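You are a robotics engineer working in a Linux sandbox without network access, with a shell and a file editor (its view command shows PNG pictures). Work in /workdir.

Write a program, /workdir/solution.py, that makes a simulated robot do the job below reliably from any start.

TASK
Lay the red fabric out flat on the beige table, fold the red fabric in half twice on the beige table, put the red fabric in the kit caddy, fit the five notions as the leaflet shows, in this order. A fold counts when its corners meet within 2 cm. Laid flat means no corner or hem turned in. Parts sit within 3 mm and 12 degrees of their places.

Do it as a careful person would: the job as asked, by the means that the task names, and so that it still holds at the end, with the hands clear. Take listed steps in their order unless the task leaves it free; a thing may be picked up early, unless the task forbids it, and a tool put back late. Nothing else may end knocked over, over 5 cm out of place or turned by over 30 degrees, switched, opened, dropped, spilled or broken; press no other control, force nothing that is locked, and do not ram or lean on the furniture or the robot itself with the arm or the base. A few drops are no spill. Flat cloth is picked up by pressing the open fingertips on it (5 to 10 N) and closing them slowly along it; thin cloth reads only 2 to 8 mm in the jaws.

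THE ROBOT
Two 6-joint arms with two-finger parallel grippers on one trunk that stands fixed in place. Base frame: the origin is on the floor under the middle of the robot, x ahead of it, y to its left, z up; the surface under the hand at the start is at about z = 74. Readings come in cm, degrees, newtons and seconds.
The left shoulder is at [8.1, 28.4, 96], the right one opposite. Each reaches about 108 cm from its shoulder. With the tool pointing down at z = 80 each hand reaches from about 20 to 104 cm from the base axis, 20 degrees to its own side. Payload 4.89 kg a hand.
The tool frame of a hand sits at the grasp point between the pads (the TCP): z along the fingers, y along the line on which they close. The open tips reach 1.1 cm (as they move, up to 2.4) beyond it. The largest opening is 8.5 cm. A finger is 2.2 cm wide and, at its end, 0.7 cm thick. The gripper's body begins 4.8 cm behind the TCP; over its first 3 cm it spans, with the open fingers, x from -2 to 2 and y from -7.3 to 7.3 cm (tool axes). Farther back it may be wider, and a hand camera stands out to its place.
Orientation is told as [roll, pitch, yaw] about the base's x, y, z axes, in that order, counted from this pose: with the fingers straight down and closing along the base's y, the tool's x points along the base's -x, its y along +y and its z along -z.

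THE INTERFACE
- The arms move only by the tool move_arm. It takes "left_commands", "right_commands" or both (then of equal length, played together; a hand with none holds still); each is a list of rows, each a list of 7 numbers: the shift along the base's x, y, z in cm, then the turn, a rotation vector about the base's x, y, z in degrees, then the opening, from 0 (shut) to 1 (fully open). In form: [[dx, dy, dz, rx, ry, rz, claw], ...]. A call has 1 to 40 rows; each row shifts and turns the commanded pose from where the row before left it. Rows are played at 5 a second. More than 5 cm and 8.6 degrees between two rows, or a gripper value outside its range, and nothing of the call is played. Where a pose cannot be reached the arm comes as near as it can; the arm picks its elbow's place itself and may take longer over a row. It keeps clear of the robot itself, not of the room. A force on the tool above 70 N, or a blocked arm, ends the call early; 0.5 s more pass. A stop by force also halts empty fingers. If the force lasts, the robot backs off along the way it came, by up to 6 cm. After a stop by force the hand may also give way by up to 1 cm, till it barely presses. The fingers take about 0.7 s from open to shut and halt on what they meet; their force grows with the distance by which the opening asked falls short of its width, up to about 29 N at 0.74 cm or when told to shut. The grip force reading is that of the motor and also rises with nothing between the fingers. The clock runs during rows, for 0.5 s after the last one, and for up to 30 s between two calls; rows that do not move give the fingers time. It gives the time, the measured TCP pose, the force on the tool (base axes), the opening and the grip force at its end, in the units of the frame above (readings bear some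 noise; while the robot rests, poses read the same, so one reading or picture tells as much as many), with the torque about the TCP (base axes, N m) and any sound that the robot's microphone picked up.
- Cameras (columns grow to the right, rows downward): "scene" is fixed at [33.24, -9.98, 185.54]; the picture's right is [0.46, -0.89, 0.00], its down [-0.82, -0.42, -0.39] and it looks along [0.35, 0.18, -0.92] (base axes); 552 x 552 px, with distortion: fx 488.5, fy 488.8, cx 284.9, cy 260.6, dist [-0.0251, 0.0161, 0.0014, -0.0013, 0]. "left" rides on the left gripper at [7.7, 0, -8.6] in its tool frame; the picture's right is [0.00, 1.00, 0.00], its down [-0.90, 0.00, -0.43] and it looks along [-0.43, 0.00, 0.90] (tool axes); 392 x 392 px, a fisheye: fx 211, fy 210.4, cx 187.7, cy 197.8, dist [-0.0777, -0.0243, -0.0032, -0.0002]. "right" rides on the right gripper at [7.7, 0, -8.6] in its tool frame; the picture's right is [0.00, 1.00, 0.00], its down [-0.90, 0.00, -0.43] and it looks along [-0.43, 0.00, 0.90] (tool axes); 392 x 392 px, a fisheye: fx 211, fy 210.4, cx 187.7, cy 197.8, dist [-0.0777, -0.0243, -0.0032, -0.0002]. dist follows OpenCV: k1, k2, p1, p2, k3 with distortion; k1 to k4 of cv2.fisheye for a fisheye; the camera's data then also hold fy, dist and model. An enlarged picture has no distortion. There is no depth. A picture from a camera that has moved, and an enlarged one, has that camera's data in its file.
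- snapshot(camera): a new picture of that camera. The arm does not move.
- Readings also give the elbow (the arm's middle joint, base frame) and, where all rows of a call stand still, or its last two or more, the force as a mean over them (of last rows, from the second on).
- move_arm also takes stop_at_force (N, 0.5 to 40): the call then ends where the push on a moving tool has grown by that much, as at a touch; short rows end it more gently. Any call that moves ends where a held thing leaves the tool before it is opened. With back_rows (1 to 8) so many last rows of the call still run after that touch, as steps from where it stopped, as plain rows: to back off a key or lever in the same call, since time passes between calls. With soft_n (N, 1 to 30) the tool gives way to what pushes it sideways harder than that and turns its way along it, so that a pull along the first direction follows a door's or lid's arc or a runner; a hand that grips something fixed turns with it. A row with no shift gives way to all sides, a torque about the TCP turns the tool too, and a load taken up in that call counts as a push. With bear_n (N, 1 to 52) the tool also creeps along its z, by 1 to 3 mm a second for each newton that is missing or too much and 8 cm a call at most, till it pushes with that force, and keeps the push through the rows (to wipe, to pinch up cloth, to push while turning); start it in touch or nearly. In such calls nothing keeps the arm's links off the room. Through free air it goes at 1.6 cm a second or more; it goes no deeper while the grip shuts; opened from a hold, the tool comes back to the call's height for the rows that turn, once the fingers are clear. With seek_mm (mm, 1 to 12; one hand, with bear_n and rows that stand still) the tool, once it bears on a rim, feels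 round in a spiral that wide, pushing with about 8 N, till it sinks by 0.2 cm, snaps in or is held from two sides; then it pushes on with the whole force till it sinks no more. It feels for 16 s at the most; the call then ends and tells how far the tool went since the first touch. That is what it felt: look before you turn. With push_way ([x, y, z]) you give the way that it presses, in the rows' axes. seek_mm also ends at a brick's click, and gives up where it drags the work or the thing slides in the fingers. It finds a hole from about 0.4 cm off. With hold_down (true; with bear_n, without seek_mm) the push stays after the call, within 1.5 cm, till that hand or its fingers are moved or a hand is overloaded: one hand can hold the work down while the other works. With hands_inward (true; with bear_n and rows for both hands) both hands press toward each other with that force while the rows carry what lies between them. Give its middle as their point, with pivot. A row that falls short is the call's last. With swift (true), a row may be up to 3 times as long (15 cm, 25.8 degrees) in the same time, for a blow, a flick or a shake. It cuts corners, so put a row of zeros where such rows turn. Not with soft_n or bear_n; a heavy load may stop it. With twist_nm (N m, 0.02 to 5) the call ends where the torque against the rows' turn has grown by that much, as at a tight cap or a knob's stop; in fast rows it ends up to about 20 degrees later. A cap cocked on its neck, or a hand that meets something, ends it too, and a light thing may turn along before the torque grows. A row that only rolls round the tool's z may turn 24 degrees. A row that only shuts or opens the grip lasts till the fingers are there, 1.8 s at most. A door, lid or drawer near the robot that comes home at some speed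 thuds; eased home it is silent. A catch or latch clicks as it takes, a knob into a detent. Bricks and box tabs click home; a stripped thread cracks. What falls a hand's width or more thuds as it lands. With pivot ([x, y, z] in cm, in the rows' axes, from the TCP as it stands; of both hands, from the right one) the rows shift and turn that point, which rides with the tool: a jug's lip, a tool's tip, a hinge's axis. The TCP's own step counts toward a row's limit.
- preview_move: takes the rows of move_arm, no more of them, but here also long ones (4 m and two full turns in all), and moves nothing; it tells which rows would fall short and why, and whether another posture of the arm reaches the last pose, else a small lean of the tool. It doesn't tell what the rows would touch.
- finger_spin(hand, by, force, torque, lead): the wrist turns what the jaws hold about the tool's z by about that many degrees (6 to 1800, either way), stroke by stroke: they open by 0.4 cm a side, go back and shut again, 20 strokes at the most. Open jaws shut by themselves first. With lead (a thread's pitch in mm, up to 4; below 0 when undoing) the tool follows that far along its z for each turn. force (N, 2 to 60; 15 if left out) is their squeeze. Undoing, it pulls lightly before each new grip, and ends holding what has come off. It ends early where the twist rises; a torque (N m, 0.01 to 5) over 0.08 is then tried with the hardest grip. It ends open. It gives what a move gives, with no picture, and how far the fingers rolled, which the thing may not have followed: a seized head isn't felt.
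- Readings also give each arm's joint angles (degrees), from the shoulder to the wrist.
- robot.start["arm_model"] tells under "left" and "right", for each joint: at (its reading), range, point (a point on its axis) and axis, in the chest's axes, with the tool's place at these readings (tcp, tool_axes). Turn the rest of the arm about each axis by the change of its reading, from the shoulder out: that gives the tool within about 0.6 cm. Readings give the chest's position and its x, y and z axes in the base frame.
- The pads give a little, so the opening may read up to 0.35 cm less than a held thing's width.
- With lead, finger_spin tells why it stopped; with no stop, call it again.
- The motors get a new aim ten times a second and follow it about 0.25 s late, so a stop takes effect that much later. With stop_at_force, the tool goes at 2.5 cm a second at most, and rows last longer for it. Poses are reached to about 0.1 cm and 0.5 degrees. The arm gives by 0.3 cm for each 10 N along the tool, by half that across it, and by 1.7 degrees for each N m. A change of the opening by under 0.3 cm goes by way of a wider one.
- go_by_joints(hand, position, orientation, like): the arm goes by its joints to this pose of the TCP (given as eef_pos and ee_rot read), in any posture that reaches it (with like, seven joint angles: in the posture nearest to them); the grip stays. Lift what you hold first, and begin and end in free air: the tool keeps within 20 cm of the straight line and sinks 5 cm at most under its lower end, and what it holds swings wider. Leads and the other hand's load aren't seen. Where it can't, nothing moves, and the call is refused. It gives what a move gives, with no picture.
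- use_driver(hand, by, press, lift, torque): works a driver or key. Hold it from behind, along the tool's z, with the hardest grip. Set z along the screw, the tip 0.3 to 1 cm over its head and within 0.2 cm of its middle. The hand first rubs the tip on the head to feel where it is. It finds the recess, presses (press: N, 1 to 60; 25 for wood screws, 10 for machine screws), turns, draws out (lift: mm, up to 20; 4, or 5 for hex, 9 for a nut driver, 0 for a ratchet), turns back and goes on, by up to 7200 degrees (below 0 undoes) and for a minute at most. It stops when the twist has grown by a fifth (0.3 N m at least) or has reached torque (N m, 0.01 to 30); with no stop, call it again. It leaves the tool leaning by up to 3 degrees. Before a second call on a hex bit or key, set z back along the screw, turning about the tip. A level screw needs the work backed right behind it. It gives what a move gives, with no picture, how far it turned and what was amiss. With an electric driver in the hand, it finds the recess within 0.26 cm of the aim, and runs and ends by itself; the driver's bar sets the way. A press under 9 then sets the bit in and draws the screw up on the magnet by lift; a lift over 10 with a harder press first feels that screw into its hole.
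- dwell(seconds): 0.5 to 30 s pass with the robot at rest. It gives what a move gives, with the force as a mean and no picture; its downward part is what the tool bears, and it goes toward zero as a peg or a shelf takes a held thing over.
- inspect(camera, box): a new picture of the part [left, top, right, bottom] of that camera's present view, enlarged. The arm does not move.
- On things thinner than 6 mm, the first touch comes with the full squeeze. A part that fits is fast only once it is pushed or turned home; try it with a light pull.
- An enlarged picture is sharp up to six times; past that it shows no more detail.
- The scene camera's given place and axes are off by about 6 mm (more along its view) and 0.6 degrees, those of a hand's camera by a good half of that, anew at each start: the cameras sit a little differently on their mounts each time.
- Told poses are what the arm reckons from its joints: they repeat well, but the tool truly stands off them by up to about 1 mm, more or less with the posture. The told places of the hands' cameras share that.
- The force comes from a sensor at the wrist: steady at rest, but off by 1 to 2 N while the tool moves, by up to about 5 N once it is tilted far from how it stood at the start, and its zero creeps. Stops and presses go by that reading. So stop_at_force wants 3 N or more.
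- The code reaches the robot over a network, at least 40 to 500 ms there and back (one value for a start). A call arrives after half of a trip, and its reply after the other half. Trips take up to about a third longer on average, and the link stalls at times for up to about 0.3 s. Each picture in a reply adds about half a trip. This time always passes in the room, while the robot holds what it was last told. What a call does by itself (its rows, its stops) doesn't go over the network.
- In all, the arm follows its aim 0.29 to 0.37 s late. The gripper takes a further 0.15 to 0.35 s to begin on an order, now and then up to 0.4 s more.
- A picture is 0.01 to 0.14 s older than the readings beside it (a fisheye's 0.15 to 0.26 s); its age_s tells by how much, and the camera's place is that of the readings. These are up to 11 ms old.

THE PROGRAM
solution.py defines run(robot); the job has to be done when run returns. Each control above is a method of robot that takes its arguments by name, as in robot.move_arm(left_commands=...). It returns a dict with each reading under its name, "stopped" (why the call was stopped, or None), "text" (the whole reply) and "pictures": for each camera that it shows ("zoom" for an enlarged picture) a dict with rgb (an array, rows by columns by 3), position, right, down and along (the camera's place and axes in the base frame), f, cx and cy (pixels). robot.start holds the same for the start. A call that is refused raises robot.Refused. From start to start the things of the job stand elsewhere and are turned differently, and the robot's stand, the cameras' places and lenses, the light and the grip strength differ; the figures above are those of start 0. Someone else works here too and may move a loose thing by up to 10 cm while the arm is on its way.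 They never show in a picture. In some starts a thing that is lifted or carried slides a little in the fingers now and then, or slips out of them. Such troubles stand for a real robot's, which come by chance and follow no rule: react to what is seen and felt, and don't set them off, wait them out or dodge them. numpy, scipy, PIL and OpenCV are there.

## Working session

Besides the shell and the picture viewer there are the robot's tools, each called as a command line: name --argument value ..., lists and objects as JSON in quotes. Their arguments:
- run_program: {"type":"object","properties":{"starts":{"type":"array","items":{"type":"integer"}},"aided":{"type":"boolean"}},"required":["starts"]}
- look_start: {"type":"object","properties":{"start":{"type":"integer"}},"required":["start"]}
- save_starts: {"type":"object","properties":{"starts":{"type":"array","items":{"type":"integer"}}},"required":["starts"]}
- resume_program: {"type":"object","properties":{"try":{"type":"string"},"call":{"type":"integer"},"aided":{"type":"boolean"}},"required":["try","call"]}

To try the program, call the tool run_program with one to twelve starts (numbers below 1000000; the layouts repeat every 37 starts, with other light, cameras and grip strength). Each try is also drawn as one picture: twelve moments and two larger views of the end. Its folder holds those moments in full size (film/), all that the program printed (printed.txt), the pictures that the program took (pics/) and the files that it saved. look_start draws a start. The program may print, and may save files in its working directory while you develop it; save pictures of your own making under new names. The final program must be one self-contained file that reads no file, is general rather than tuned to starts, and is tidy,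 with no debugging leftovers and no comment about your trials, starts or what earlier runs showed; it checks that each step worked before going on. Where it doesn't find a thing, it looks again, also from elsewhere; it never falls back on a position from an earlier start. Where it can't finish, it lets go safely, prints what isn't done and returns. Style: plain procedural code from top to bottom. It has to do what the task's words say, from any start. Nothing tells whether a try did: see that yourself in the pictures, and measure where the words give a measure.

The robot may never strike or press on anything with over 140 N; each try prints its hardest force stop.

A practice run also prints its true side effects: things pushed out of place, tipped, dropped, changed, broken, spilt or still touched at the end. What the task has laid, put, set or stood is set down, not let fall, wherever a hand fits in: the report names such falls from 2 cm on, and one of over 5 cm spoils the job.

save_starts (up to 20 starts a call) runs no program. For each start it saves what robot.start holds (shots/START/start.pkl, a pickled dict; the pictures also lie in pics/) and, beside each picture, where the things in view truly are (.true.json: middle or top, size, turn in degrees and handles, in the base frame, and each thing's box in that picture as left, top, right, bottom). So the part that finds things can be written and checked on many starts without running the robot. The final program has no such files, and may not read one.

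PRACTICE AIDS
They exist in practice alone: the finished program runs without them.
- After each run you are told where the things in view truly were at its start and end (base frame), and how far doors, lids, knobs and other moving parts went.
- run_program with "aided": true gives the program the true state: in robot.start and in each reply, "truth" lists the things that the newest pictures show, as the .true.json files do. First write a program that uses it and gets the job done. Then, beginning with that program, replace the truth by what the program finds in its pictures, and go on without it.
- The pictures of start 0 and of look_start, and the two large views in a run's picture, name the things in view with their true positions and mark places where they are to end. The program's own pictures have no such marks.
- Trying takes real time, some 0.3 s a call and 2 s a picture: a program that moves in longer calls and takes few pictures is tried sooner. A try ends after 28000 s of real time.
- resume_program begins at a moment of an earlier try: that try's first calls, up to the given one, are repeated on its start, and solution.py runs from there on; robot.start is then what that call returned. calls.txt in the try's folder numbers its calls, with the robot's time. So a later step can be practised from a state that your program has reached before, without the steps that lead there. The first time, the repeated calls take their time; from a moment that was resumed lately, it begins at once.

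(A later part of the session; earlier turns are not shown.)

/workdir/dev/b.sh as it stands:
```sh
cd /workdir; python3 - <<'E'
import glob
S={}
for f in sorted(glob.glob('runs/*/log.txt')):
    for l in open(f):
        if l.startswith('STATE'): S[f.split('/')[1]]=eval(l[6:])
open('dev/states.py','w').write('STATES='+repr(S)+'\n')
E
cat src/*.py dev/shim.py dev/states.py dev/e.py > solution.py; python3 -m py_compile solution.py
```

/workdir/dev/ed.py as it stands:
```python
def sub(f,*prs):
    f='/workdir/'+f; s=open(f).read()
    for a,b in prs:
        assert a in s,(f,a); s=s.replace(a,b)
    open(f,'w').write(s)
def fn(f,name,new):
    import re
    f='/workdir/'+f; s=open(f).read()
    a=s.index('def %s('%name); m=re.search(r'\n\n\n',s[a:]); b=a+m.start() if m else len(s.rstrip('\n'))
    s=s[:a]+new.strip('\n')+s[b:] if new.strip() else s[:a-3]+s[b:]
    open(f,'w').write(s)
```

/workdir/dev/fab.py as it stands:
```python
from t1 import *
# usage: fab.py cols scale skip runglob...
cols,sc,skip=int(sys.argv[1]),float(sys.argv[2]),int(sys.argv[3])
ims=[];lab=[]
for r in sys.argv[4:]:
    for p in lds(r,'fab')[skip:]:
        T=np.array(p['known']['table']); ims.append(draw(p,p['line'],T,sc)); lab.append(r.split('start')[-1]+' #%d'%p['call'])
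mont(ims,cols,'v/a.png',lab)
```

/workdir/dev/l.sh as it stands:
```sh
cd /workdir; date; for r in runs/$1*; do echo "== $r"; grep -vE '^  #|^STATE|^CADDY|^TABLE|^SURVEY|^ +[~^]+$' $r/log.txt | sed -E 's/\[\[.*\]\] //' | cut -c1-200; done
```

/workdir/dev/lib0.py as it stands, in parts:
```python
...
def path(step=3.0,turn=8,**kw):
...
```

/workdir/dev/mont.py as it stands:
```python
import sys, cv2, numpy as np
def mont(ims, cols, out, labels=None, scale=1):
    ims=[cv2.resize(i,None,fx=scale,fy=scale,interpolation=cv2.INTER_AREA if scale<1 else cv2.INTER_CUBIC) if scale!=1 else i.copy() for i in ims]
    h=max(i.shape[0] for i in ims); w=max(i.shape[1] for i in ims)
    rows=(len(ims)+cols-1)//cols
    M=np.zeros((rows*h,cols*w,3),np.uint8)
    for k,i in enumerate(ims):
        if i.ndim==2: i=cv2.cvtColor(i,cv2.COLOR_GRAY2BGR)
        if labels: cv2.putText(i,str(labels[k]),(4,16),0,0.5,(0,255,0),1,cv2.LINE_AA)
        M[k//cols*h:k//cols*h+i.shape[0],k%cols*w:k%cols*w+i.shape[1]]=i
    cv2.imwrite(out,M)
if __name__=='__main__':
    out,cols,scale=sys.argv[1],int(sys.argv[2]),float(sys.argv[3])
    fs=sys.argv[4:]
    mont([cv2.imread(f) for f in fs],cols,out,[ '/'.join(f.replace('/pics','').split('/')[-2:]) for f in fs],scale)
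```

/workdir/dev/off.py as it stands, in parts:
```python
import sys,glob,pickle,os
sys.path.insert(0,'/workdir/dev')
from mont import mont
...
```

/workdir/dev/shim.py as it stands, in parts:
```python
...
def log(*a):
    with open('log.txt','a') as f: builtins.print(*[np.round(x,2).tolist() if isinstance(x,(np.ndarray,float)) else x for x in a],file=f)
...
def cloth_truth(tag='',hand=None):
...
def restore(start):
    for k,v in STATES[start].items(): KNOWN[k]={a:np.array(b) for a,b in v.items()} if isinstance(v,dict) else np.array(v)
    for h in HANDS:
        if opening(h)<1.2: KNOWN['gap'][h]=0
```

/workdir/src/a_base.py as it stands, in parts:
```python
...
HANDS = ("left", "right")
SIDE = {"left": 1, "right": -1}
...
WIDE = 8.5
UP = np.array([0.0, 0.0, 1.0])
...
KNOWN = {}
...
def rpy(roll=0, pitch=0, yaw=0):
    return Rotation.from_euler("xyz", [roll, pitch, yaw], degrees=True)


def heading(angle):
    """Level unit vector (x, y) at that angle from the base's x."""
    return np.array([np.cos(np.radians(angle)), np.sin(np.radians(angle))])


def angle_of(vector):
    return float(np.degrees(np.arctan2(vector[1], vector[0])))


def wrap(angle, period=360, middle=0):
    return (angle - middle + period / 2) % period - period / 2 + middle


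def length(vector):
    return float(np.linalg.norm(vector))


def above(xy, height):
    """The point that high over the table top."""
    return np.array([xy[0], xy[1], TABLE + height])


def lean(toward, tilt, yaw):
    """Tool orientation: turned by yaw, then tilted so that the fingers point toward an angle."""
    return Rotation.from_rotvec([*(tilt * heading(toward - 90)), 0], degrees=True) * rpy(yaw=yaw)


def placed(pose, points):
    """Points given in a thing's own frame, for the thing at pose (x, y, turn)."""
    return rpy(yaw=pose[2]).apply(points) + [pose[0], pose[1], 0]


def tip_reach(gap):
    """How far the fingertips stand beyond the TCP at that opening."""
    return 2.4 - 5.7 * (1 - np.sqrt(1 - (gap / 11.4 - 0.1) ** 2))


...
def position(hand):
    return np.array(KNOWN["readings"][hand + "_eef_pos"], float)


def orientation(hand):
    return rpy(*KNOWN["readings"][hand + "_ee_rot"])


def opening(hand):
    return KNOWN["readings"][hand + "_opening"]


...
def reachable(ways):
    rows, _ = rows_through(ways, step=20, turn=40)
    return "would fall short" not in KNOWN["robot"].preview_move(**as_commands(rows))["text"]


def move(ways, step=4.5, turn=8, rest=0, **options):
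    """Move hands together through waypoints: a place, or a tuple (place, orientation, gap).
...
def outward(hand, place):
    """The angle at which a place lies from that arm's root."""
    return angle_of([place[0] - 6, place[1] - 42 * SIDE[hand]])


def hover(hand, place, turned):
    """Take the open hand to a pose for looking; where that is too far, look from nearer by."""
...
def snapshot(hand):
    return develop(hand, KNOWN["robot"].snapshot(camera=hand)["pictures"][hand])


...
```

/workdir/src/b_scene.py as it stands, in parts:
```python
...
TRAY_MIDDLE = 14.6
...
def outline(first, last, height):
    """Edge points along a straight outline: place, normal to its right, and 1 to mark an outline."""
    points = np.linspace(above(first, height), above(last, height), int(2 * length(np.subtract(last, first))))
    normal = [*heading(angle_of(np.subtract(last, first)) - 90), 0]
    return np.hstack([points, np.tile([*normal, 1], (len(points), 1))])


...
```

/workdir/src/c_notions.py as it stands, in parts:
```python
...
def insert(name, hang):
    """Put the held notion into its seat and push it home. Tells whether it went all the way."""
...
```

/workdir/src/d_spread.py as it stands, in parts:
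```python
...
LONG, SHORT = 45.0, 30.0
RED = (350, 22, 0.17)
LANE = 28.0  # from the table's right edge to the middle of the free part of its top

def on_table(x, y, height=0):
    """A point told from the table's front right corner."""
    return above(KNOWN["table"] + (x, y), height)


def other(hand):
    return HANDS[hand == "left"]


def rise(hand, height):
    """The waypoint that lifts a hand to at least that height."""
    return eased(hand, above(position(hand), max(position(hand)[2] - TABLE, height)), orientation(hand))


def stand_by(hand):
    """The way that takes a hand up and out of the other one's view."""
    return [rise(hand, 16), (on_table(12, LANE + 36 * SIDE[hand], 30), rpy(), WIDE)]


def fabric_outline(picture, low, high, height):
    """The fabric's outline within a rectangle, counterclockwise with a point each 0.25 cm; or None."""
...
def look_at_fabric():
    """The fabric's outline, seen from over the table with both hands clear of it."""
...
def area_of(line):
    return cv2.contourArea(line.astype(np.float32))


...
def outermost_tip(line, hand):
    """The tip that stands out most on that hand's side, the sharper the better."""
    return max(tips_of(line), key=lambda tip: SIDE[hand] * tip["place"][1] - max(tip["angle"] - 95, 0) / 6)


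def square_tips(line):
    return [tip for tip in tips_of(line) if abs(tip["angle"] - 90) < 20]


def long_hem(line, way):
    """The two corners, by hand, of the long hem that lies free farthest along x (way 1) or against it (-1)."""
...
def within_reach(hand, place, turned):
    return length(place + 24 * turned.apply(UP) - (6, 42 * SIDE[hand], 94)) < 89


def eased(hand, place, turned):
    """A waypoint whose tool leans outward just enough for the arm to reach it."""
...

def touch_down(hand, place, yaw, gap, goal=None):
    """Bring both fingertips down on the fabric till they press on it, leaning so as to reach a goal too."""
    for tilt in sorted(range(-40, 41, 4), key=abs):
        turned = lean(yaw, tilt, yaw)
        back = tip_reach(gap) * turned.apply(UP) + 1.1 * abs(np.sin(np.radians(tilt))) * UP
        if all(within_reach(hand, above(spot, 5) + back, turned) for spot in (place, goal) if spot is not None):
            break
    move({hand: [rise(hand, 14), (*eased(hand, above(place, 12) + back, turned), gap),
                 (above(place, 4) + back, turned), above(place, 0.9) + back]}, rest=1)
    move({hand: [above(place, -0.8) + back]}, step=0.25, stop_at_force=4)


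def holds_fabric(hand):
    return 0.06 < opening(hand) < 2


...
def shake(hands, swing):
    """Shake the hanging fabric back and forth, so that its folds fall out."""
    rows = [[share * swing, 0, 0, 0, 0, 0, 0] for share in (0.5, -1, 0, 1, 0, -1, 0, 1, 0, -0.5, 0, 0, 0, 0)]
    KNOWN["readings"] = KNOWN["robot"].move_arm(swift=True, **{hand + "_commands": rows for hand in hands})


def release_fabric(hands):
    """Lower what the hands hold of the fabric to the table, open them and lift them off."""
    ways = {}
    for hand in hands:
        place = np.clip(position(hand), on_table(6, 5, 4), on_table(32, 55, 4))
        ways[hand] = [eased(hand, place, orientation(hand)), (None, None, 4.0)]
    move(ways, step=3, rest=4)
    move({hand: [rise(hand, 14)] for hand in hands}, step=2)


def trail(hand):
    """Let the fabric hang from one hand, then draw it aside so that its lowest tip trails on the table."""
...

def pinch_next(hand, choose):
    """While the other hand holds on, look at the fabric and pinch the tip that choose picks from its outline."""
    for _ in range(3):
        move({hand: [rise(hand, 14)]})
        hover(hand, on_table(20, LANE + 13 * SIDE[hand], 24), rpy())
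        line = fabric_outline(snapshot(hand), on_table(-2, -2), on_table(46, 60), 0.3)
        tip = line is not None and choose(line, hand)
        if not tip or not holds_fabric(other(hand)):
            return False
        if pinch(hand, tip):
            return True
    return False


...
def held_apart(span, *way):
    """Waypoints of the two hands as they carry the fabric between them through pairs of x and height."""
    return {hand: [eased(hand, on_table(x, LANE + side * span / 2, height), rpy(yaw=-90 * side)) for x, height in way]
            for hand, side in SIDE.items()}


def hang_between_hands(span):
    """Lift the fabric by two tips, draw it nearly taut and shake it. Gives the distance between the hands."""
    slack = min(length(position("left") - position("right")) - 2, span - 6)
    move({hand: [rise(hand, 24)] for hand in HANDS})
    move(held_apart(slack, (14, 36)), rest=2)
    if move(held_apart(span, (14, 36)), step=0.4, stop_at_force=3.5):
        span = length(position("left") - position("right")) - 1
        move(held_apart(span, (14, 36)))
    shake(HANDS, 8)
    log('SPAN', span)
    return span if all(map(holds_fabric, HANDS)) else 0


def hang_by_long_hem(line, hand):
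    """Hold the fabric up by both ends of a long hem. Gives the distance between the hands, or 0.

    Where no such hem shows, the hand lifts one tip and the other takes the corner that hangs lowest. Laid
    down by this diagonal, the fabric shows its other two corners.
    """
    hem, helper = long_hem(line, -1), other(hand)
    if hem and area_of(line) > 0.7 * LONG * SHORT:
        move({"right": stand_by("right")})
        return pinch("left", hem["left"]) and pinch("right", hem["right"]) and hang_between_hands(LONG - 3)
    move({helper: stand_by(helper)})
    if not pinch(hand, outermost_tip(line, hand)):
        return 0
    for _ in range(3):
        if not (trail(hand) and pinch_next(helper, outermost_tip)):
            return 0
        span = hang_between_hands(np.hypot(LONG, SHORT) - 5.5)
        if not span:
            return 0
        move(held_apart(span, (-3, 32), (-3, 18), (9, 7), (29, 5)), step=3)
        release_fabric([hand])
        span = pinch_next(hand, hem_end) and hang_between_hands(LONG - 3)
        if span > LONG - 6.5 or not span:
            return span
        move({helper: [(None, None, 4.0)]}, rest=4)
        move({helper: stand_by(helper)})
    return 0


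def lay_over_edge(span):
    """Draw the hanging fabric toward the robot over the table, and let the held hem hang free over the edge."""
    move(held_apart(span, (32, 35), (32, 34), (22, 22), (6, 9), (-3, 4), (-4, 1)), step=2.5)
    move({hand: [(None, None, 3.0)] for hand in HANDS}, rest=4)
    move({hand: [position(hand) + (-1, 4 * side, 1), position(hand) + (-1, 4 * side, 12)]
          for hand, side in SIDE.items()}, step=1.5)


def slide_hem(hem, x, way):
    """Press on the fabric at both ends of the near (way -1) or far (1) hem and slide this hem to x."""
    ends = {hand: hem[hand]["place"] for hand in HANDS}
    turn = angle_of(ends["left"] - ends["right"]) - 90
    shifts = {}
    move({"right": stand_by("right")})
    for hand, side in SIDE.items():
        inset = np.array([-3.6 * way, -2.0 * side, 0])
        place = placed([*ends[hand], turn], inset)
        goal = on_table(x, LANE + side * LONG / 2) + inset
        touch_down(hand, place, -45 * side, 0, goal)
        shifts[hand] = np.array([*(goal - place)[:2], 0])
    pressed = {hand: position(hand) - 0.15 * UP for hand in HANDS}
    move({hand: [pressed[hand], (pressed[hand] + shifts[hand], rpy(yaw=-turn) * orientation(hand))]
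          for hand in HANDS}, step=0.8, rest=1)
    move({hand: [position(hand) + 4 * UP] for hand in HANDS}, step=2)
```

View /workdir/v/a.png

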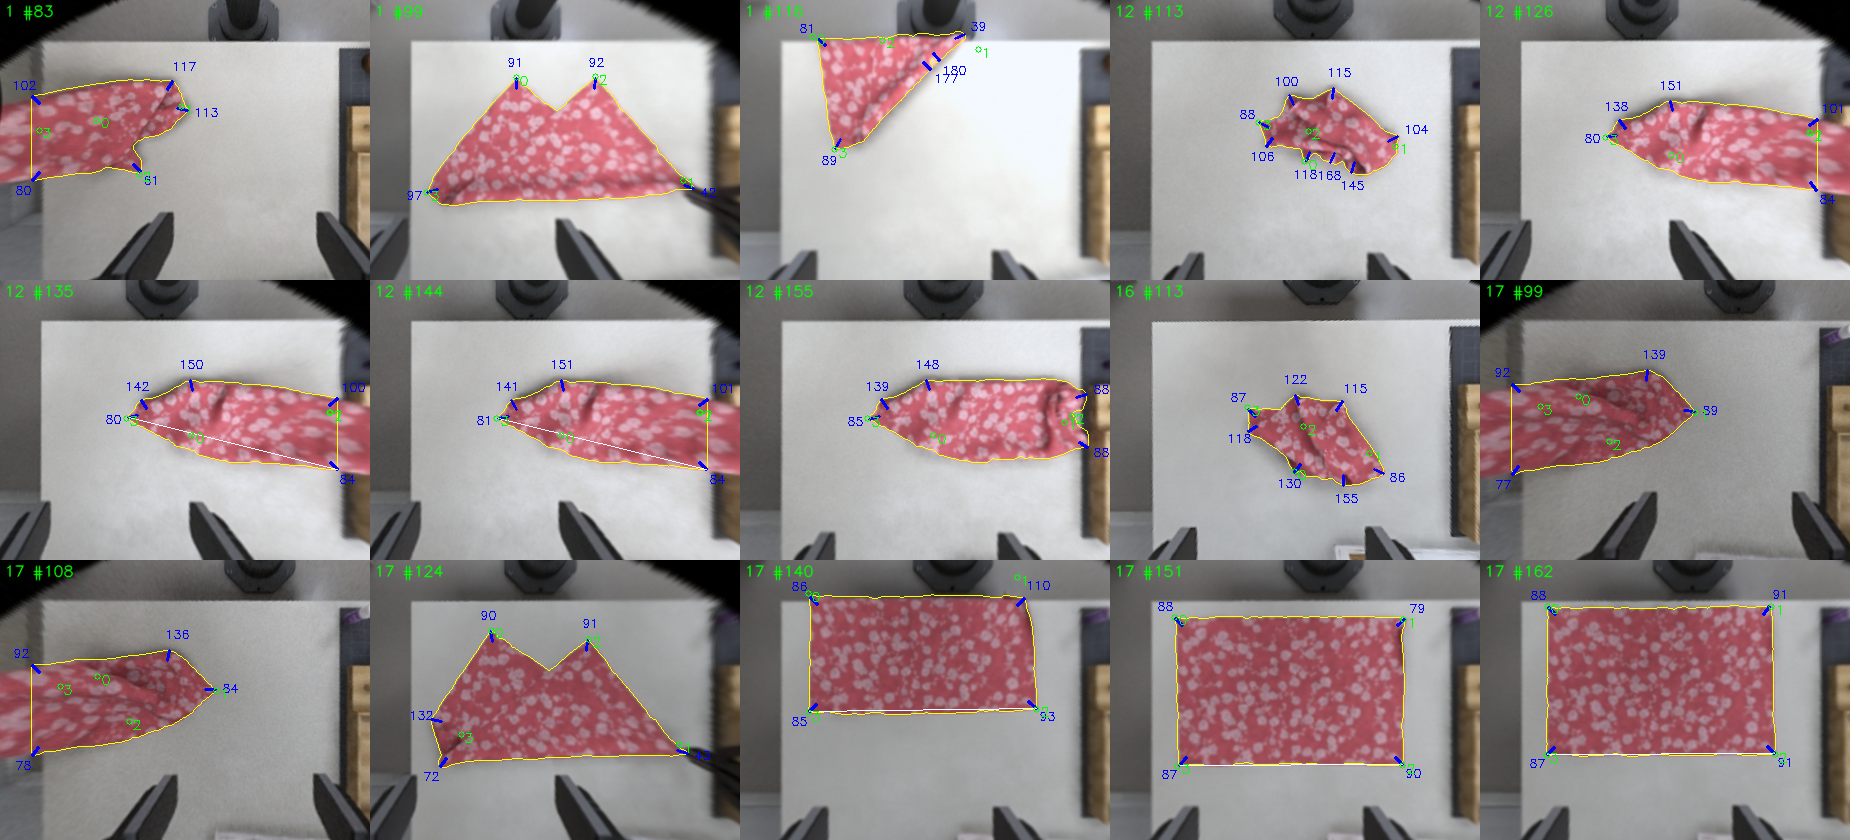

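```bash
cd /workdir && grep -A22 "look#99" runs/028_start1/log.txt | cut -c1-230; grep -A6 "look#126" runs/028_start12/log.txt | cut -c1-150; ls runs/028_start1/film; python3 dev/mont.py v/a.png 3 1 $(ls runs/028_start1/film/*.png | sed -n '10,12p') $(ls runs/028_start1/pics/*.png | tail -4 | head -3)
```

```text
TRUE look#99 area 834 [[46.1, -18.6, 74.3], [66.6, 14.8, 77.5], [45.9, -2.8, 74.1], [69.1, -36.5, 74.1]] 30:29.1 21:27.4 32:40.9 01:39.3 31:51.5 02:15.8 0.59 77.5
  #100 t=178 r9 [47.59, -18.64, 77.3] [-0.1, 0.1, 3.0] F[0.4, -0.1, 0.5] o2.95
  #101 t=180 r8 [47.66, -18.57, 76.49] [-0.1, 0.1, 3.0] F[0.0, 0.0, 1.6] o2.95 stopped in row 6 (right hand): the force on the tool changed by as much as was asked; the commanded pose now lies on the row's line, as far along as t
  #102 t=198 r11 [47.67, -18.57, 76.56] [-0.1, 0.0, 3.0] F[-0.2, -0.5, 0.5] o0.16
  #103 t=200 r2 [47.63, -18.58, 79.52] [-0.1, 0.1, 3.0] F[-0.2, 0.4, -0.4] o0.16
pinch right 0.16 corner 0 1.77
  #105 t=202 l5 [67.55, 12.44, 97.97] [-0.3, -0.2, -89.7] F[0.5, 0.1, -0.7] o0.16 r5 [47.64, -18.62, 98.05] [-0.1, 0.1, 3.0] F[0.2, 0.2, 0.0] o0.16
  #106 t=206 l13 [52.46, 5.58, 109.97] [0.0, -0.2, -90.1] F[0.4, 0.2, -0.2] o0.16 r13 [52.51, -29.28, 110.04] [-0.1, 0.1, 90.3] F[-0.2, 0.0, 0.0] o0.20
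  #107 t=208 l10 [52.52, 7.91, 109.98] [0.1, 0.1, -90.1] F[0.0, -2.4, 0.0] o0.16 r10 [52.47, -31.67, 110.04] [-0.1, -0.1, 89.7] F[-0.5, 2.5, -0.7] o0.16 stopped in row 9 (right hand): the force on the tool changed by as much as wa
  #108 t=209 l1 [52.52, 7.39, 109.99] [0.1, 0.1, -89.7] F[0.3, -0.5, -0.5] o0.16 r1 [52.6, -31.28, 110.0] [0.2, 0.4, 90.1] F[0.0, 1.3, 0.3] o0.16
  #109 t=213 l14 [52.55, 7.37, 110.03] [0.1, 0.1, -89.7] F[0.1, -0.3, -0.2] o0.16 r14 [52.58, -31.24, 109.97] [0.4, 0.1, 90.1] F[-0.4, 1.8, -0.1] o0.16
SPAN 38.58
  #110 t=220 l32 [34.46, 7.43, 75.05] [-0.1, 0.1, -90.2] F[0.5, -0.7, 0.2] o0.16 r32 [34.41, -31.14, 75.14] [-0.1, 0.0, 90.1] F[0.1, 1.2, 0.5] o0.16
  #111 t=223 l5 [34.47, 7.43, 75.06] [-0.1, 0.1, -90.2] F[0.2, -0.1, -0.1] o3.04 r5 [34.43, -31.14, 75.15] [-0.1, 0.0, 90.1] F[0.2, 0.2, -0.3] o3.01
  #112 t=226 l11 [33.55, 11.4, 87.13] [-0.1, 0.1, -90.2] F[0.4, 0.3, -0.6] o3.04 r11 [33.43, -35.17, 87.13] [-0.1, 0.0, 90.1] F[0.2, 0.1, -0.8] o3.01
  #113 t=229 l13 [50.41, 24.12, 104.0] [0.1, -0.2, 0.1] F[0.2, -0.1, -0.6] o8.51 r13 [33.44, -35.17, 89.99] [-0.1, 0.0, 90.1] F[-0.4, 0.6, 0.8] o2.95
  #115 t=233 r14 [60.55, -13.91, 104.0] [-0.3, 0.0, -0.1] F[-0.7, 0.5, 0.4] o8.51
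TRUE look#116 area 375 [[37.9, -33.3, 67.4], [40.5, -0.2, 58.1], [38.6, -19.3, 57.3], [60.5, -28.9, 74.1]] 30:24.0 21:19.2 32:29.2 01:34.5 31:38.5 02:17.3 0.34 77.1
NOHEM
real 563.91
TRUE look#126 area 549 [[71.6, -14.5, 75.6], [67.0, 13.1, 95.6], [67.2, 13.2, 74.8], [68.0, -27.7, 74.1]] 30:13.8 21:20.8 32:40.9 01:34.4 31:46.1 02:2
  #127 t=243 r18 [67.75, -26.02, 77.26] [0.1, 0.0, 100.3] F[-0.1, -0.4, 0.6] o2.95
  #128 t=245 r7 [67.79, -26.04, 76.51] [0.1, 0.0, 100.3] F[-0.4, 0.0, 1.8] o2.95 stopped in row 5 (right hand): the force on the tool changed by as mu
  #129 t=268 r11 [67.76, -26.02, 76.6] [0.1, 0.0, 100.3] F[-0.1, -0.5, 0.5] o0.00
  #130 t=269 r2 [67.77, -26.03, 79.56] [0.1, 0.0, 100.3] F[-0.1, -0.3, 0.4] o0.00
pinch right 0.0 corner 3 3.47
  #132 t=271 r2 [67.81, -26.01, 88.02] [0.0, 0.0, 100.3] F[0.2, 0.0, 0.0] o0.00
00_0s.png
01_17s.png
02_31s.png
03_49s.png
04_60s.png
05_77s.png
06_90s.png
07_124s.png
08_138s.png
09_165s.png
10_198s.png
11_234s.png
```

View /workdir/v/a.png

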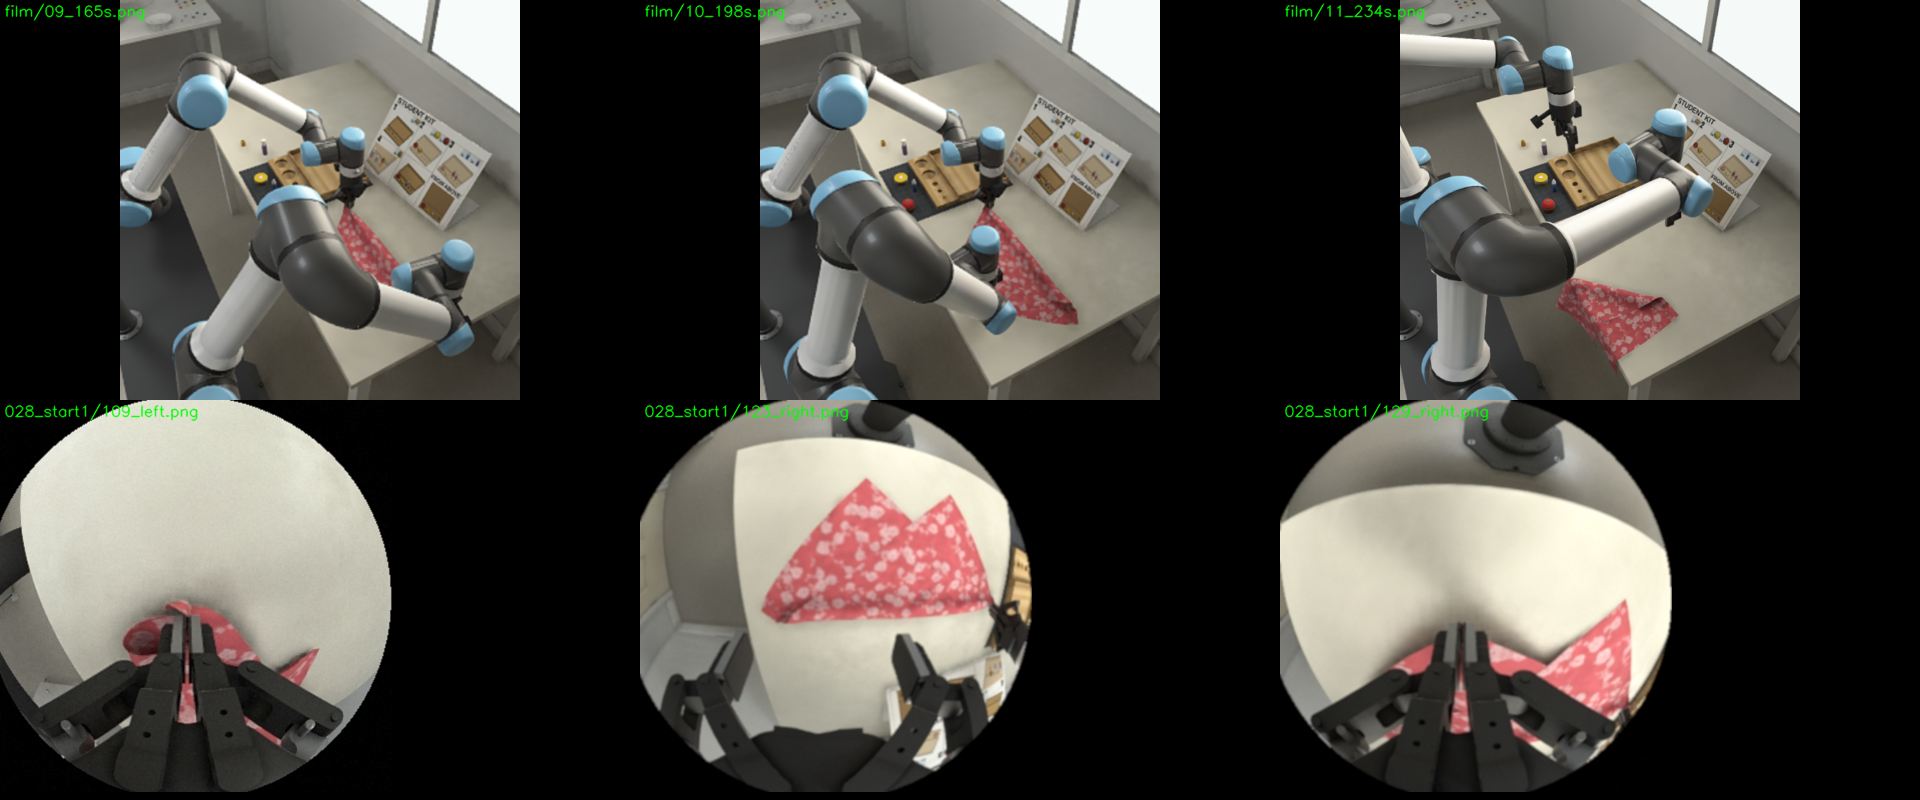

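```bash
cd /workdir && python3 - <<'EOF'
import sys; sys.path.insert(0,'/workdir/dev')
from ed import *
f='src/d_spread.py'
fn(f,'touch_down','''
def touch_down(hand, spots, yaw, gap):
    """Bring both fingertips down on the fabric at the first spot, leaning so as to reach the others too."""
    for yaw, tilt in [(way, tilt) for way in (yaw, outward(hand, spots[0])) for tilt in range(0, 41, 4)]:
        turned = lean(wrap(yaw, 180, outward(hand, spots[0])), tilt, yaw)
        back = tip_reach(gap) * turned.apply(UP) + 1.1 * np.sin(np.radians(tilt)) * UP
        if all(within_reach(hand, above(spot, 5) + back, turned) for spot in spots):
            move({hand: [rise(hand, 14), (*eased(hand, above(spots[0], 12) + back, turned), gap),
                         (above(spots[0], 5) + back, turned), above(spots[0], 1.4) + back]}, rest=1)
            return move({hand: [above(spots[0], -0.8) + back]}, step=0.25, stop_at_force=4)
    return False
''')
fn(f,'pinch','''
def pinch(hand, tip, inset=1.8):
    """Pinch a tip of the fabric up from the table. Tells whether the jaws hold it."""
    gaps = np.linspace(4, 0, 9)
    yaw = wrap(tip["inward"], 180, -90 * SIDE[hand])
    if not touch_down(hand, [tip["place"] + inset * heading(tip["inward"])], yaw, gaps[0]):
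        return False
    pressed, turned = position(hand) - (PRESS + tip_reach(gaps[0])) * UP, orientation(hand)
    move({hand: [(pressed + tip_reach(gap) * UP, rpy(yaw=2 * (gaps[0] - gap)) * turned, gap) for gap in gaps]}, rest=4)
    move({hand: [position(hand) + 0.3 * UP, (), (), position(hand) + 3 * UP]}, step=1.5)
    cloth_truth('pinch %s %s'%(hand,opening(hand)),hand)
    return holds_fabric(hand)
''')
sub(f,('LANE = 28.0','PRESS = 0.15  # how much deeper than a touch the fingertips go to press with about 6 N\nLANE = 28.0'),
('''    for _ in range(3):
        move({hand: [rise(hand, 14)]})''','''    for inset in (1.8, 2.2, 2.6):
        move({hand: [rise(hand, 14)]})'''),('if pinch(hand, tip):','if pinch(hand, tip, inset):'),
('''        move({hand: [rise(hand, 14)]})
        hover(hand, on_table(20, LANE + 13 * SIDE[hand], 24), rpy())
        line = fabric_outline(snapshot(hand), on_table(-2, -2), on_table(46, 60), 0.3)
''','''        line = look_past_holder(hand)
'''),
('def pinch_next(','''def look_past_holder(hand):
    """The fabric's outline as this hand sees it while the other one holds on; or None."""
    move({hand: [rise(hand, 14)]})
    hover(hand, on_table(20, LANE + 13 * SIDE[hand], 26), rpy())
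    return fabric_outline(snapshot(hand), on_table(-2, -2), on_table(46, 60), 0.3)


def pinch_next('''))
fn(f,'hang_between_hands','''
def hang_between_hands(span):
    """Lift the fabric by two tips and draw it nearly taut. Gives the distance between the hands, or 0."""
    slack = min(length(position("left") - position("right")) - 2, span - 6)
    move({hand: [rise(hand, 24)] for hand in HANDS})
    move(held_apart(slack, (14, 36)), rest=2)
    if move(held_apart(span, (14, 36)), step=0.4, stop_at_force=3.5):
        span = length(position("left") - position("right")) - 1
        move(held_apart(span, (14, 36)))
    log('SPAN', span)
    return span if all(map(holds_fabric, HANDS)) else 0


def shake_loose(hand, span):
    """Shake the fabric with its held hem nearly upright, so that no flap stays draped over that hem."""
    side, lower = SIDE[hand], other(hand)
    move({hand: [eased(hand, on_table(14, LANE + 0.2 * side * span, 62), lean(-25 * side, 35, -90 * side))],
          lower: [eased(lower, on_table(14, LANE - 0.25 * side * span, 62 - 0.75 * span),
                        lean(90 * side, 45, 90 * side))]})
    KNOWN['robot'].snapshot(camera='scene'); cloth_truth('steep')
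    shake(HANDS, 9)
    KNOWN['robot'].snapshot(camera='scene'); cloth_truth('shaken')
    move(held_apart(span - 4, (14, 40)))
''')
fn(f,'lay_over_edge','')
fn(f,'hang_by_long_hem','''
def let_hem_fall(hand):
    away = position(hand) + (-1, 4 * SIDE[hand], 1)
    move({hand: [(None, None, 3.0)]}, rest=4)
    move({hand: [away, above(away, 14)]}, step=1.5)


def lay_over_edge(hand):
    """Draw the fabric by a long hem toward the robot and let that hem hang free over the table's edge.

    The hand holds on till the other one has seen the fabric lie open. Tells whether it does.
    """
    span = hang_between_hands(LONG - 3.2)
    if span < LONG - 8:
        return False
    shake(HANDS, 8)
    move(held_apart(span, (32, 35), (32, 34), (22, 22), (6, 9), (-3, 4), (-4, 1)), step=2.5)
    let_hem_fall(other(hand))
    line = look_past_holder(other(hand))
    if line is None or not long_hem(line, 1):
        return False
    let_hem_fall(hand)
    return True


def reach_long_hem(hand):
    """From any hold of this hand, get a long hem's ends into both hands. Tells whether both hold on.

    The other hand takes the corner that hangs lowest. Laid down by the diagonal between the hands, the
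    fabric shows its other two corners, and this hand changes over to one of them.
    """
    span = trail(hand) and pinch_next(other(hand), outermost_tip) and hang_between_hands(np.hypot(LONG, SHORT) - 5.5)
    if not span:
        return False
    shake(HANDS, 8)
    move(held_apart(span, (-3, 32), (-3, 18), (9, 7), (29, 5)), step=3)
    release_fabric([hand])
    span = pinch_next(hand, hem_end) and hang_between_hands(LONG - 3.2)
    if span:
        shake_loose(hand, span)
    return all(map(holds_fabric, HANDS))


def open_out(line, hand):
    """Take the fabric up and lay it down open, its near hem over the edge. Tells whether that worked."""
    hem = area_of(line) > 0.7 * LONG * SHORT and long_hem(line, -1)
    move({other(hand): stand_by(other(hand))})
    if not pinch(hand, hem[hand] if hem else outermost_tip(line, hand)):
        return False
    if hem and pinch(other(hand), hem[other(hand)]) and lay_over_edge(hand):
        return True
    for _ in range(3):
        hand = hand if holds_fabric(hand) else other(hand)
        if not holds_fabric(hand):
            return False
        move({other(hand): [(None, None, WIDE), (), (), *stand_by(other(hand))]})
        if reach_long_hem(hand) and lay_over_edge(hand):
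            return True
    release_fabric(HANDS)
    return False
''')
fn(f,'release_fabric','''
def release_fabric(hands):
    """Lower what the hands hold of the fabric to the table, open them and lift them off."""
    hands = list(filter(holds_fabric, hands))
    if hands:
        places = {hand: np.clip(position(hand), on_table(10, 5, 4), on_table(32, 52, 4)) for hand in hands}
        move({hand: [rise(hand, 5), eased(hand, places[hand], orientation(hand)), (None, None, 4.0)]
              for hand in hands}, step=3, rest=4)
        move({hand: [rise(hand, 14)] for hand in hands}, step=2)
''')
fn(f,'slide_hem','''
def slide(strokes, gap, turn):
    """Press on the fabric and slide it, turning it by an angle. strokes gives each hand's place, goal and yaw."""
    if not all(touch_down(hand, (place, goal), yaw, gap) for hand, (place, goal, yaw) in strokes.items()):
        raise RuntimeError("the fabric lies out of reach")
    ways = {}
    for hand, (place, goal, _) in strokes.items():
        pressed = position(hand) - PRESS * UP
        ways[hand] = [pressed, (pressed + [*(goal[:2] - place[:2]), 0], rpy(yaw=turn) * orientation(hand))]
    move(ways, step=0.8, turn=5, rest=1)
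    move({hand: [position(hand) + 4 * UP] for hand in strokes}, step=2)


def slide_hem(hem, x, way):
    """Draw the near (way -1) or far (1) hem by both its ends till it lies square at x from the table's edge."""
    askew = angle_of(hem["left"]["place"] - hem["right"]["place"]) - 90
    strokes = {}
    for hand in reversed(HANDS):
        inset = np.array([-3.6 * way, -2.0 * SIDE[hand], 0])
        strokes[hand] = (placed([*hem[hand]["place"], askew], inset),
                         on_table(x, LANE + SIDE[hand] * LONG / 2) + inset, -45 * SIDE[hand])
    slide(strokes, 0, -askew)


def lies_flat(line):
    corners = np.array([tip["place"] for tip in square_tips(line)])
    if len(corners) != 4 or area_of(line) < 0.96 * LONG * SHORT or np.any(corners < KNOWN["table"]):
        return False
    sides = np.sort(np.linalg.norm(corners - np.roll(corners, 1, 0), axis=1))
    return bool(np.all(abs(sides - (SHORT, SHORT, LONG, LONG)) < 1.5))


def spread_fabric():
    """Lay the fabric out flat. Gives its outline."""
    line = look_at_fabric()
    for hand in ("right", "right", "left") * 3:
        opened = open_out(line, hand)
        line = look_at_fabric()
        for x, way in ((SHORT + 3, 1), (1, -1)) if opened else ():
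            hem = long_hem(line, way)
            if not hem or way * (hem["left"]["place"][0] - line[:, 0].mean()) < 0:
                break
            slide_hem(hem, x, way)
            line = look_at_fabric()
        if lies_flat(line):
            return line
    raise RuntimeError("the fabric wouldn't lie flat")
''')
EOF
cat > src/e_fold.py <<'EOF'


# ---------------------------------------------------------------- folding and stowing the fabric

OVERHANG = 2.0  # how far a hem is slid over the table's edge, so that a finger gets under it


def box_of(line, along):
    """The least rectangle around an outline: middle, and direction, length and width of the axis nearest along."""
    turn = wrap(cv2.minAreaRect(line.astype(np.float32))[2], 90, along)
    axes = np.array([heading(turn), heading(turn + 90)])
    low, high = (line @ axes.T).min(0), (line @ axes.T).max(0)
    return (low + high) / 2 @ axes, turn, *(high - low)


def hem_grip(point, inward, tilt, roll, gap=0.0, flip=-90):
    """The waypoint that puts the lower finger's inner tip on a point, the fingers tilted toward inward."""
    leaning = lean(inward, tilt, inward)
    turned = leaning * rpy(roll=roll) * rpy(yaw=flip)
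    offset = leaning.apply([gap / 2, 0, 1.1 * abs(np.sin(np.radians(roll)))])
    return point + offset + tip_reach(gap) * turned.apply(UP), turned, gap


def scoop_ways(edge, inward, tilt, roll, flip=-90):
    """Ways to a hem that juts over the table's edge: one brings a finger up under it, one shuts the jaws on it."""
    def waypoint(inside, height, gap=6.0):
        return hem_grip(above(edge[:2] + inside * heading(inward), height), inward, tilt, roll, gap, flip)

    under = [waypoint(*step) for step in ((-4, 3), (-3.6, -2.6), (-0.45, -2.8), (-0.45, -0.5), (-0.3, 0.5), (0.3, 0.75))]
    gaps = [*np.linspace(6, 0, 9), 0]
    return under, [(*waypoint(0.3, 0.75, before)[:2], gap) for before, gap in zip(gaps, gaps[1:])]


def scoop(ways):
    """Take hems from the table's edge along each hand's pair of ways. Tells whether all hands hold."""
    move({hand: [rise(hand, 12), (under[0][0] + 6 * UP, *under[0][1:]), under[0]] for hand, (under, _) in ways.items()})
    move({hand: under for hand, (under, _) in ways.items()}, step=1, rest=1)
    move({hand: shut for hand, (_, shut) in ways.items()}, rest=3)
    return all(map(holds_fabric, ways))


def first_reachable(hand, plans):
    """Of some plans (scoop ways, then a further way), the first that the arm can follow."""
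    for (under, shut), way in plans:
        if reachable({hand: [rise(hand, 12), under[0], under[1], shut[-1], *way]}):
            return (under, shut), way
    raise RuntimeError("the fabric lies out of reach")


def lay_hem_down(hands, inward):
    """Open the jaws a little and sweep on, so that the hem slips out and falls flat."""
    move({hand: [(None, None, 2.1)] for hand in hands}, rest=3)
    ways = {}
    for hand in hands:
        beyond = position(hand) + [*(4 * heading(inward)), 0.4]
        ways[hand] = [eased(hand, place, orientation(hand)) for place in (beyond, beyond + 5 * UP)]
    move(ways, step=1)


def fold_lengthwise(line):
    """Fold the near long hem onto the far one. Gives the outline of the strip, or None."""
    for _ in range(3):
        slide_hem(long_hem(line, -1), -OVERHANG, -1)
        line = look_at_fabric()
        far = long_hem(line, 1)
        if not far:
            return None
        move({"right": stand_by("right")})
        plans = {}
        for hand, side in SIDE.items():
            corner = far[hand]["place"] - KNOWN["table"]
            y, landing = corner[1] - 2 * side, 2 * corner[0] - SHORT - 0.4
            arc = [(on_table(0.3 + (landing - 0.3) * (1 - np.cos(np.pi * share)) / 2, y, 0.8 + 10.5 * np.sin(np.pi * share)),
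                    45 - 65 * share) for share in np.linspace(0, 1, 11)[1:]]
            plans[hand] = first_reachable(hand, [
                (scoop_ways(on_table(0, y), 0, 45, roll * side, -90 * side),
                 [hem_grip(point, 0, tilt, roll * side, flip=-90 * side) for point, tilt in arc])
                for roll in (0, -15, 15, -30, 30, -45, 45)])
        if scoop({hand: plan[0] for hand, plan in plans.items()}):
            move({hand: plan[1] for hand, plan in plans.items()}, step=1.5, rest=1)
            lay_hem_down(HANDS, 0)
            return look_at_fabric()
        return None


def fold_crosswise(line):
    """Fold the strip's right end onto its left end. Gives the outline of the packet, or None."""
    middle, turn, long, _ = box_of(line, 90)
    goal = above((middle[0], KNOWN["table"][1] + 3.8 - OVERHANG), 0)
    slide({"right": (middle + (3.8 - long / 2) * heading(turn), goal, turn)}, WIDE, 90 - turn)
    middle, turn, long, _ = box_of(look_at_fabric(), 90)
    end = middle + long / 2 * heading(turn)
    lying = (end[1] - KNOWN["table"][1]) / heading(turn)[1]
    edge, landing = end - lying * heading(turn), 2 * lying - LONG - 0.6
    log('F2',middle,turn,long,lying)
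    peel = [(2, 4, 55), (8, 7, 55), (22, 9, 55), (landing - 5.4, 6, 55), (landing - 1.4, 3.5, 55),
            (landing, 1.4, 50), (landing, 1.35, 12), (landing, 1.3, -25)]
    ways, way = first_reachable("right", [
        (scoop_ways(edge, turn, 55, roll),
         [hem_grip(above(edge + inside * heading(turn), height), turn, tilt, roll) for inside, height, tilt in peel])
        for roll in (0, -15, -30, 15, -45)])
    if not scoop({"right": ways}):
        return None
    move({"right": way}, step=1.5, rest=1)
    lay_hem_down(["right"], turn)
    return look_at_fabric()


def stow_packet(line):
    """Turn the packet's open end over the table's edge, take it by all its layers and lay it in the tray."""
    middle, turn, long, _ = box_of(line, 90)
    move({"right": stand_by("right")})
    slide({"left": (middle + (long / 2 - 9) * heading(turn), on_table(9 - OVERHANG, LANE + 14), turn - 270)},
          WIDE, 180 - turn)
    middle, turn, long, _ = box_of(look_at_fabric(), 0)
    move({"right": stand_by("right")})
    log('F3',middle,turn,long)
    edge = middle + (KNOWN["table"][0] - middle[0]) / heading(turn)[0] * heading(turn)
    along = KNOWN["caddy"][2] + 90
    lift = [(above(edge + (x, 0), height), turn, tilt) for x, height, tilt in ((2, 6, 30), (7, 16, 10), (17, 27, 0))]
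    lay = [(placed(KNOWN["caddy"], above((TRAY_MIDDLE - 0.5, y), height)), along, tilt)
           for y, height, tilt in ((11, 27, 0), (12, 21.5, 0), (8, 19, 5), (3, 16, 15), (-4, 9.5, 25), (-8, 2.2, 25))]
    ways, way = first_reachable("left", [
        (scoop_ways(edge, turn, 45, roll), [eased("left", *hem_grip(*pose, roll)[:2]) for pose in lift + lay])
        for roll in (0, 15, 30)])
    if not scoop({"left": ways}):
        return False
    move({"left": way}, step=1.5, rest=1)
    move({"left": [(None, None, 2.1)]}, rest=3)
    move({"left": [position("left") + [*(-back * heading(along)), up] for back, up in ((1.5, 0.7), (2.8, 3), (3, 10))]}, step=1)
    return True
EOF
cat > dev/e.py <<'EOF'
def rest(line):
    line=fold_lengthwise(line); log('BOX1',*box_of(line,90),area_of(line))
    line=fold_crosswise(line); log('BOX2',*box_of(line,90),area_of(line))
    stow_packet(line)
    hover('left',placed(KNOWN['caddy'],above((TRAY_MIDDLE,0),24)),rpy())
    line=fabric_outline(snapshot('left'),KNOWN['caddy']+(3,-20,0),KNOWN['caddy']+(30,20,0),1.8); log('BOX3',*box_of(line,90),area_of(line))
def experiment(robot):
    restore('028_start1')
    shake_loose('right',38.6)
    if not lay_over_edge('right'): log('NOT OPEN'); return
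    line=look_at_fabric()
    for x,way in((33,1),(1,-1)):
        slide_hem(long_hem(line,way),x,way); line=look_at_fabric(); log('FLAT',lies_flat(line))
    rest(line)
EOF
bash dev/b.sh; grep -n "" runs/028_start1/calls.txt | sed -n '106,112p' | cut -c1-120
```

```text
106:106 205.5 s move_arm
107:107 208.1 s move_arm
108:108 209.2 s move_arm
109:109 212.9 s move_arm
110:110 220.2 s move_arm
111:111 222.7 s move_arm
112:112 225.7 s move_arm
```

resume_program --try "028_start1" --call 108 --aided true

```text
start 1: the program ran to its end; ended at 209 s after 0 calls; force stops 0; side effects: kit fabric is still touched; picture: runs/029_start1/film.png
truly, at the start (base frame, cm): red fabric middle [60.2, -6.3, 76.2], its own corners [[67.5, -11.2, 74.6], [58.5, 4.8, 74.6], [62.2, -9.7, 78.7], [61.6, -21.8, 74.1]], 20% lying open; beige table top [81.5, 32.0, 74.0], turned 90.0 degrees; kit caddy top [70.3, 35.0, 75.1], turned -90.0 degrees; fabric glue pen middle [53.1, 55.3, 77.6], turned -159.0 degrees; round tape measure middle [45.8, 40.8, 75.4], turned -90.0 degrees; brass thimble middle [47.3, 64.6, 75.1], turned 3.0 degrees; pincushion middle [43.0, 26.6, 76.3], turned -43.0 degrees; chalk liner middle [48.3, 33.8, 77.3], turned 168.0 degrees; kit caddy middle [66.2, 35.0, 76.0], turned -90.0 degrees; black class mat middle [61.0, 35.0, 74.1], turned -90.0 degrees
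truly, at the end (base frame, cm): red fabric middle [52.9, -15.0, 99.3], its own corners [[52.6, -32.7, 108.5], [51.5, 10.0, 108.2], [50.6, -16.9, 97.9], [55.8, -33.8, 82.5]], 16% lying open; beige table top [81.5, 32.0, 74.0], turned 90.0 degrees; kit caddy top [70.3, 35.0, 75.1], turned -90.0 degrees; fabric glue pen middle [53.1, 55.3, 77.6], turned -159.0 degrees; round tape measure middle [45.8, 40.8, 75.4], turned -90.0 degrees; brass thimble middle [47.3, 64.6, 75.1], turned 3.0 degrees; pincushion middle [43.0, 26.6, 76.3], turned -43.0 degrees; chalk liner middle [48.3, 33.8, 77.3], turned 168.0 degrees
EXC
```

```bash
cd /workdir && bash dev/l.sh 029; grep -E "steep|shaken" runs/029*/log.txt | cut -c1-120; python3 dev/fab.py 4 6 0 runs/029*
```

```text
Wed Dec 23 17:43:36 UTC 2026
== runs/029_start1
Traceback (most recent call last):
  File "solution.py", line 1151, in run
    begin(Spy(robot)); experiment(KNOWN['robot'])
  File "solution.py", line 256, in begin
    note_cameras(robot.start)
  File "solution.py", line 202, in note_cameras
    picture = mounted(start["pictures"][hand], np.zeros(6))
KeyError: 'left'

real 455.03Traceback (most recent call last):
  File "/workdir/dev/fab.py", line 8, in <module>
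    mont(ims,cols,'v/a.png',lab)
    ~~~~^^^^^^^^^^^^^^^^^^^^^^^^
  File "/workdir/dev/mont.py", line 4, in mont
    h=max(i.shape[0] for i in ims); w=max(i.shape[1] for i in ims)
ValueError: max() iterable argument is empty
```

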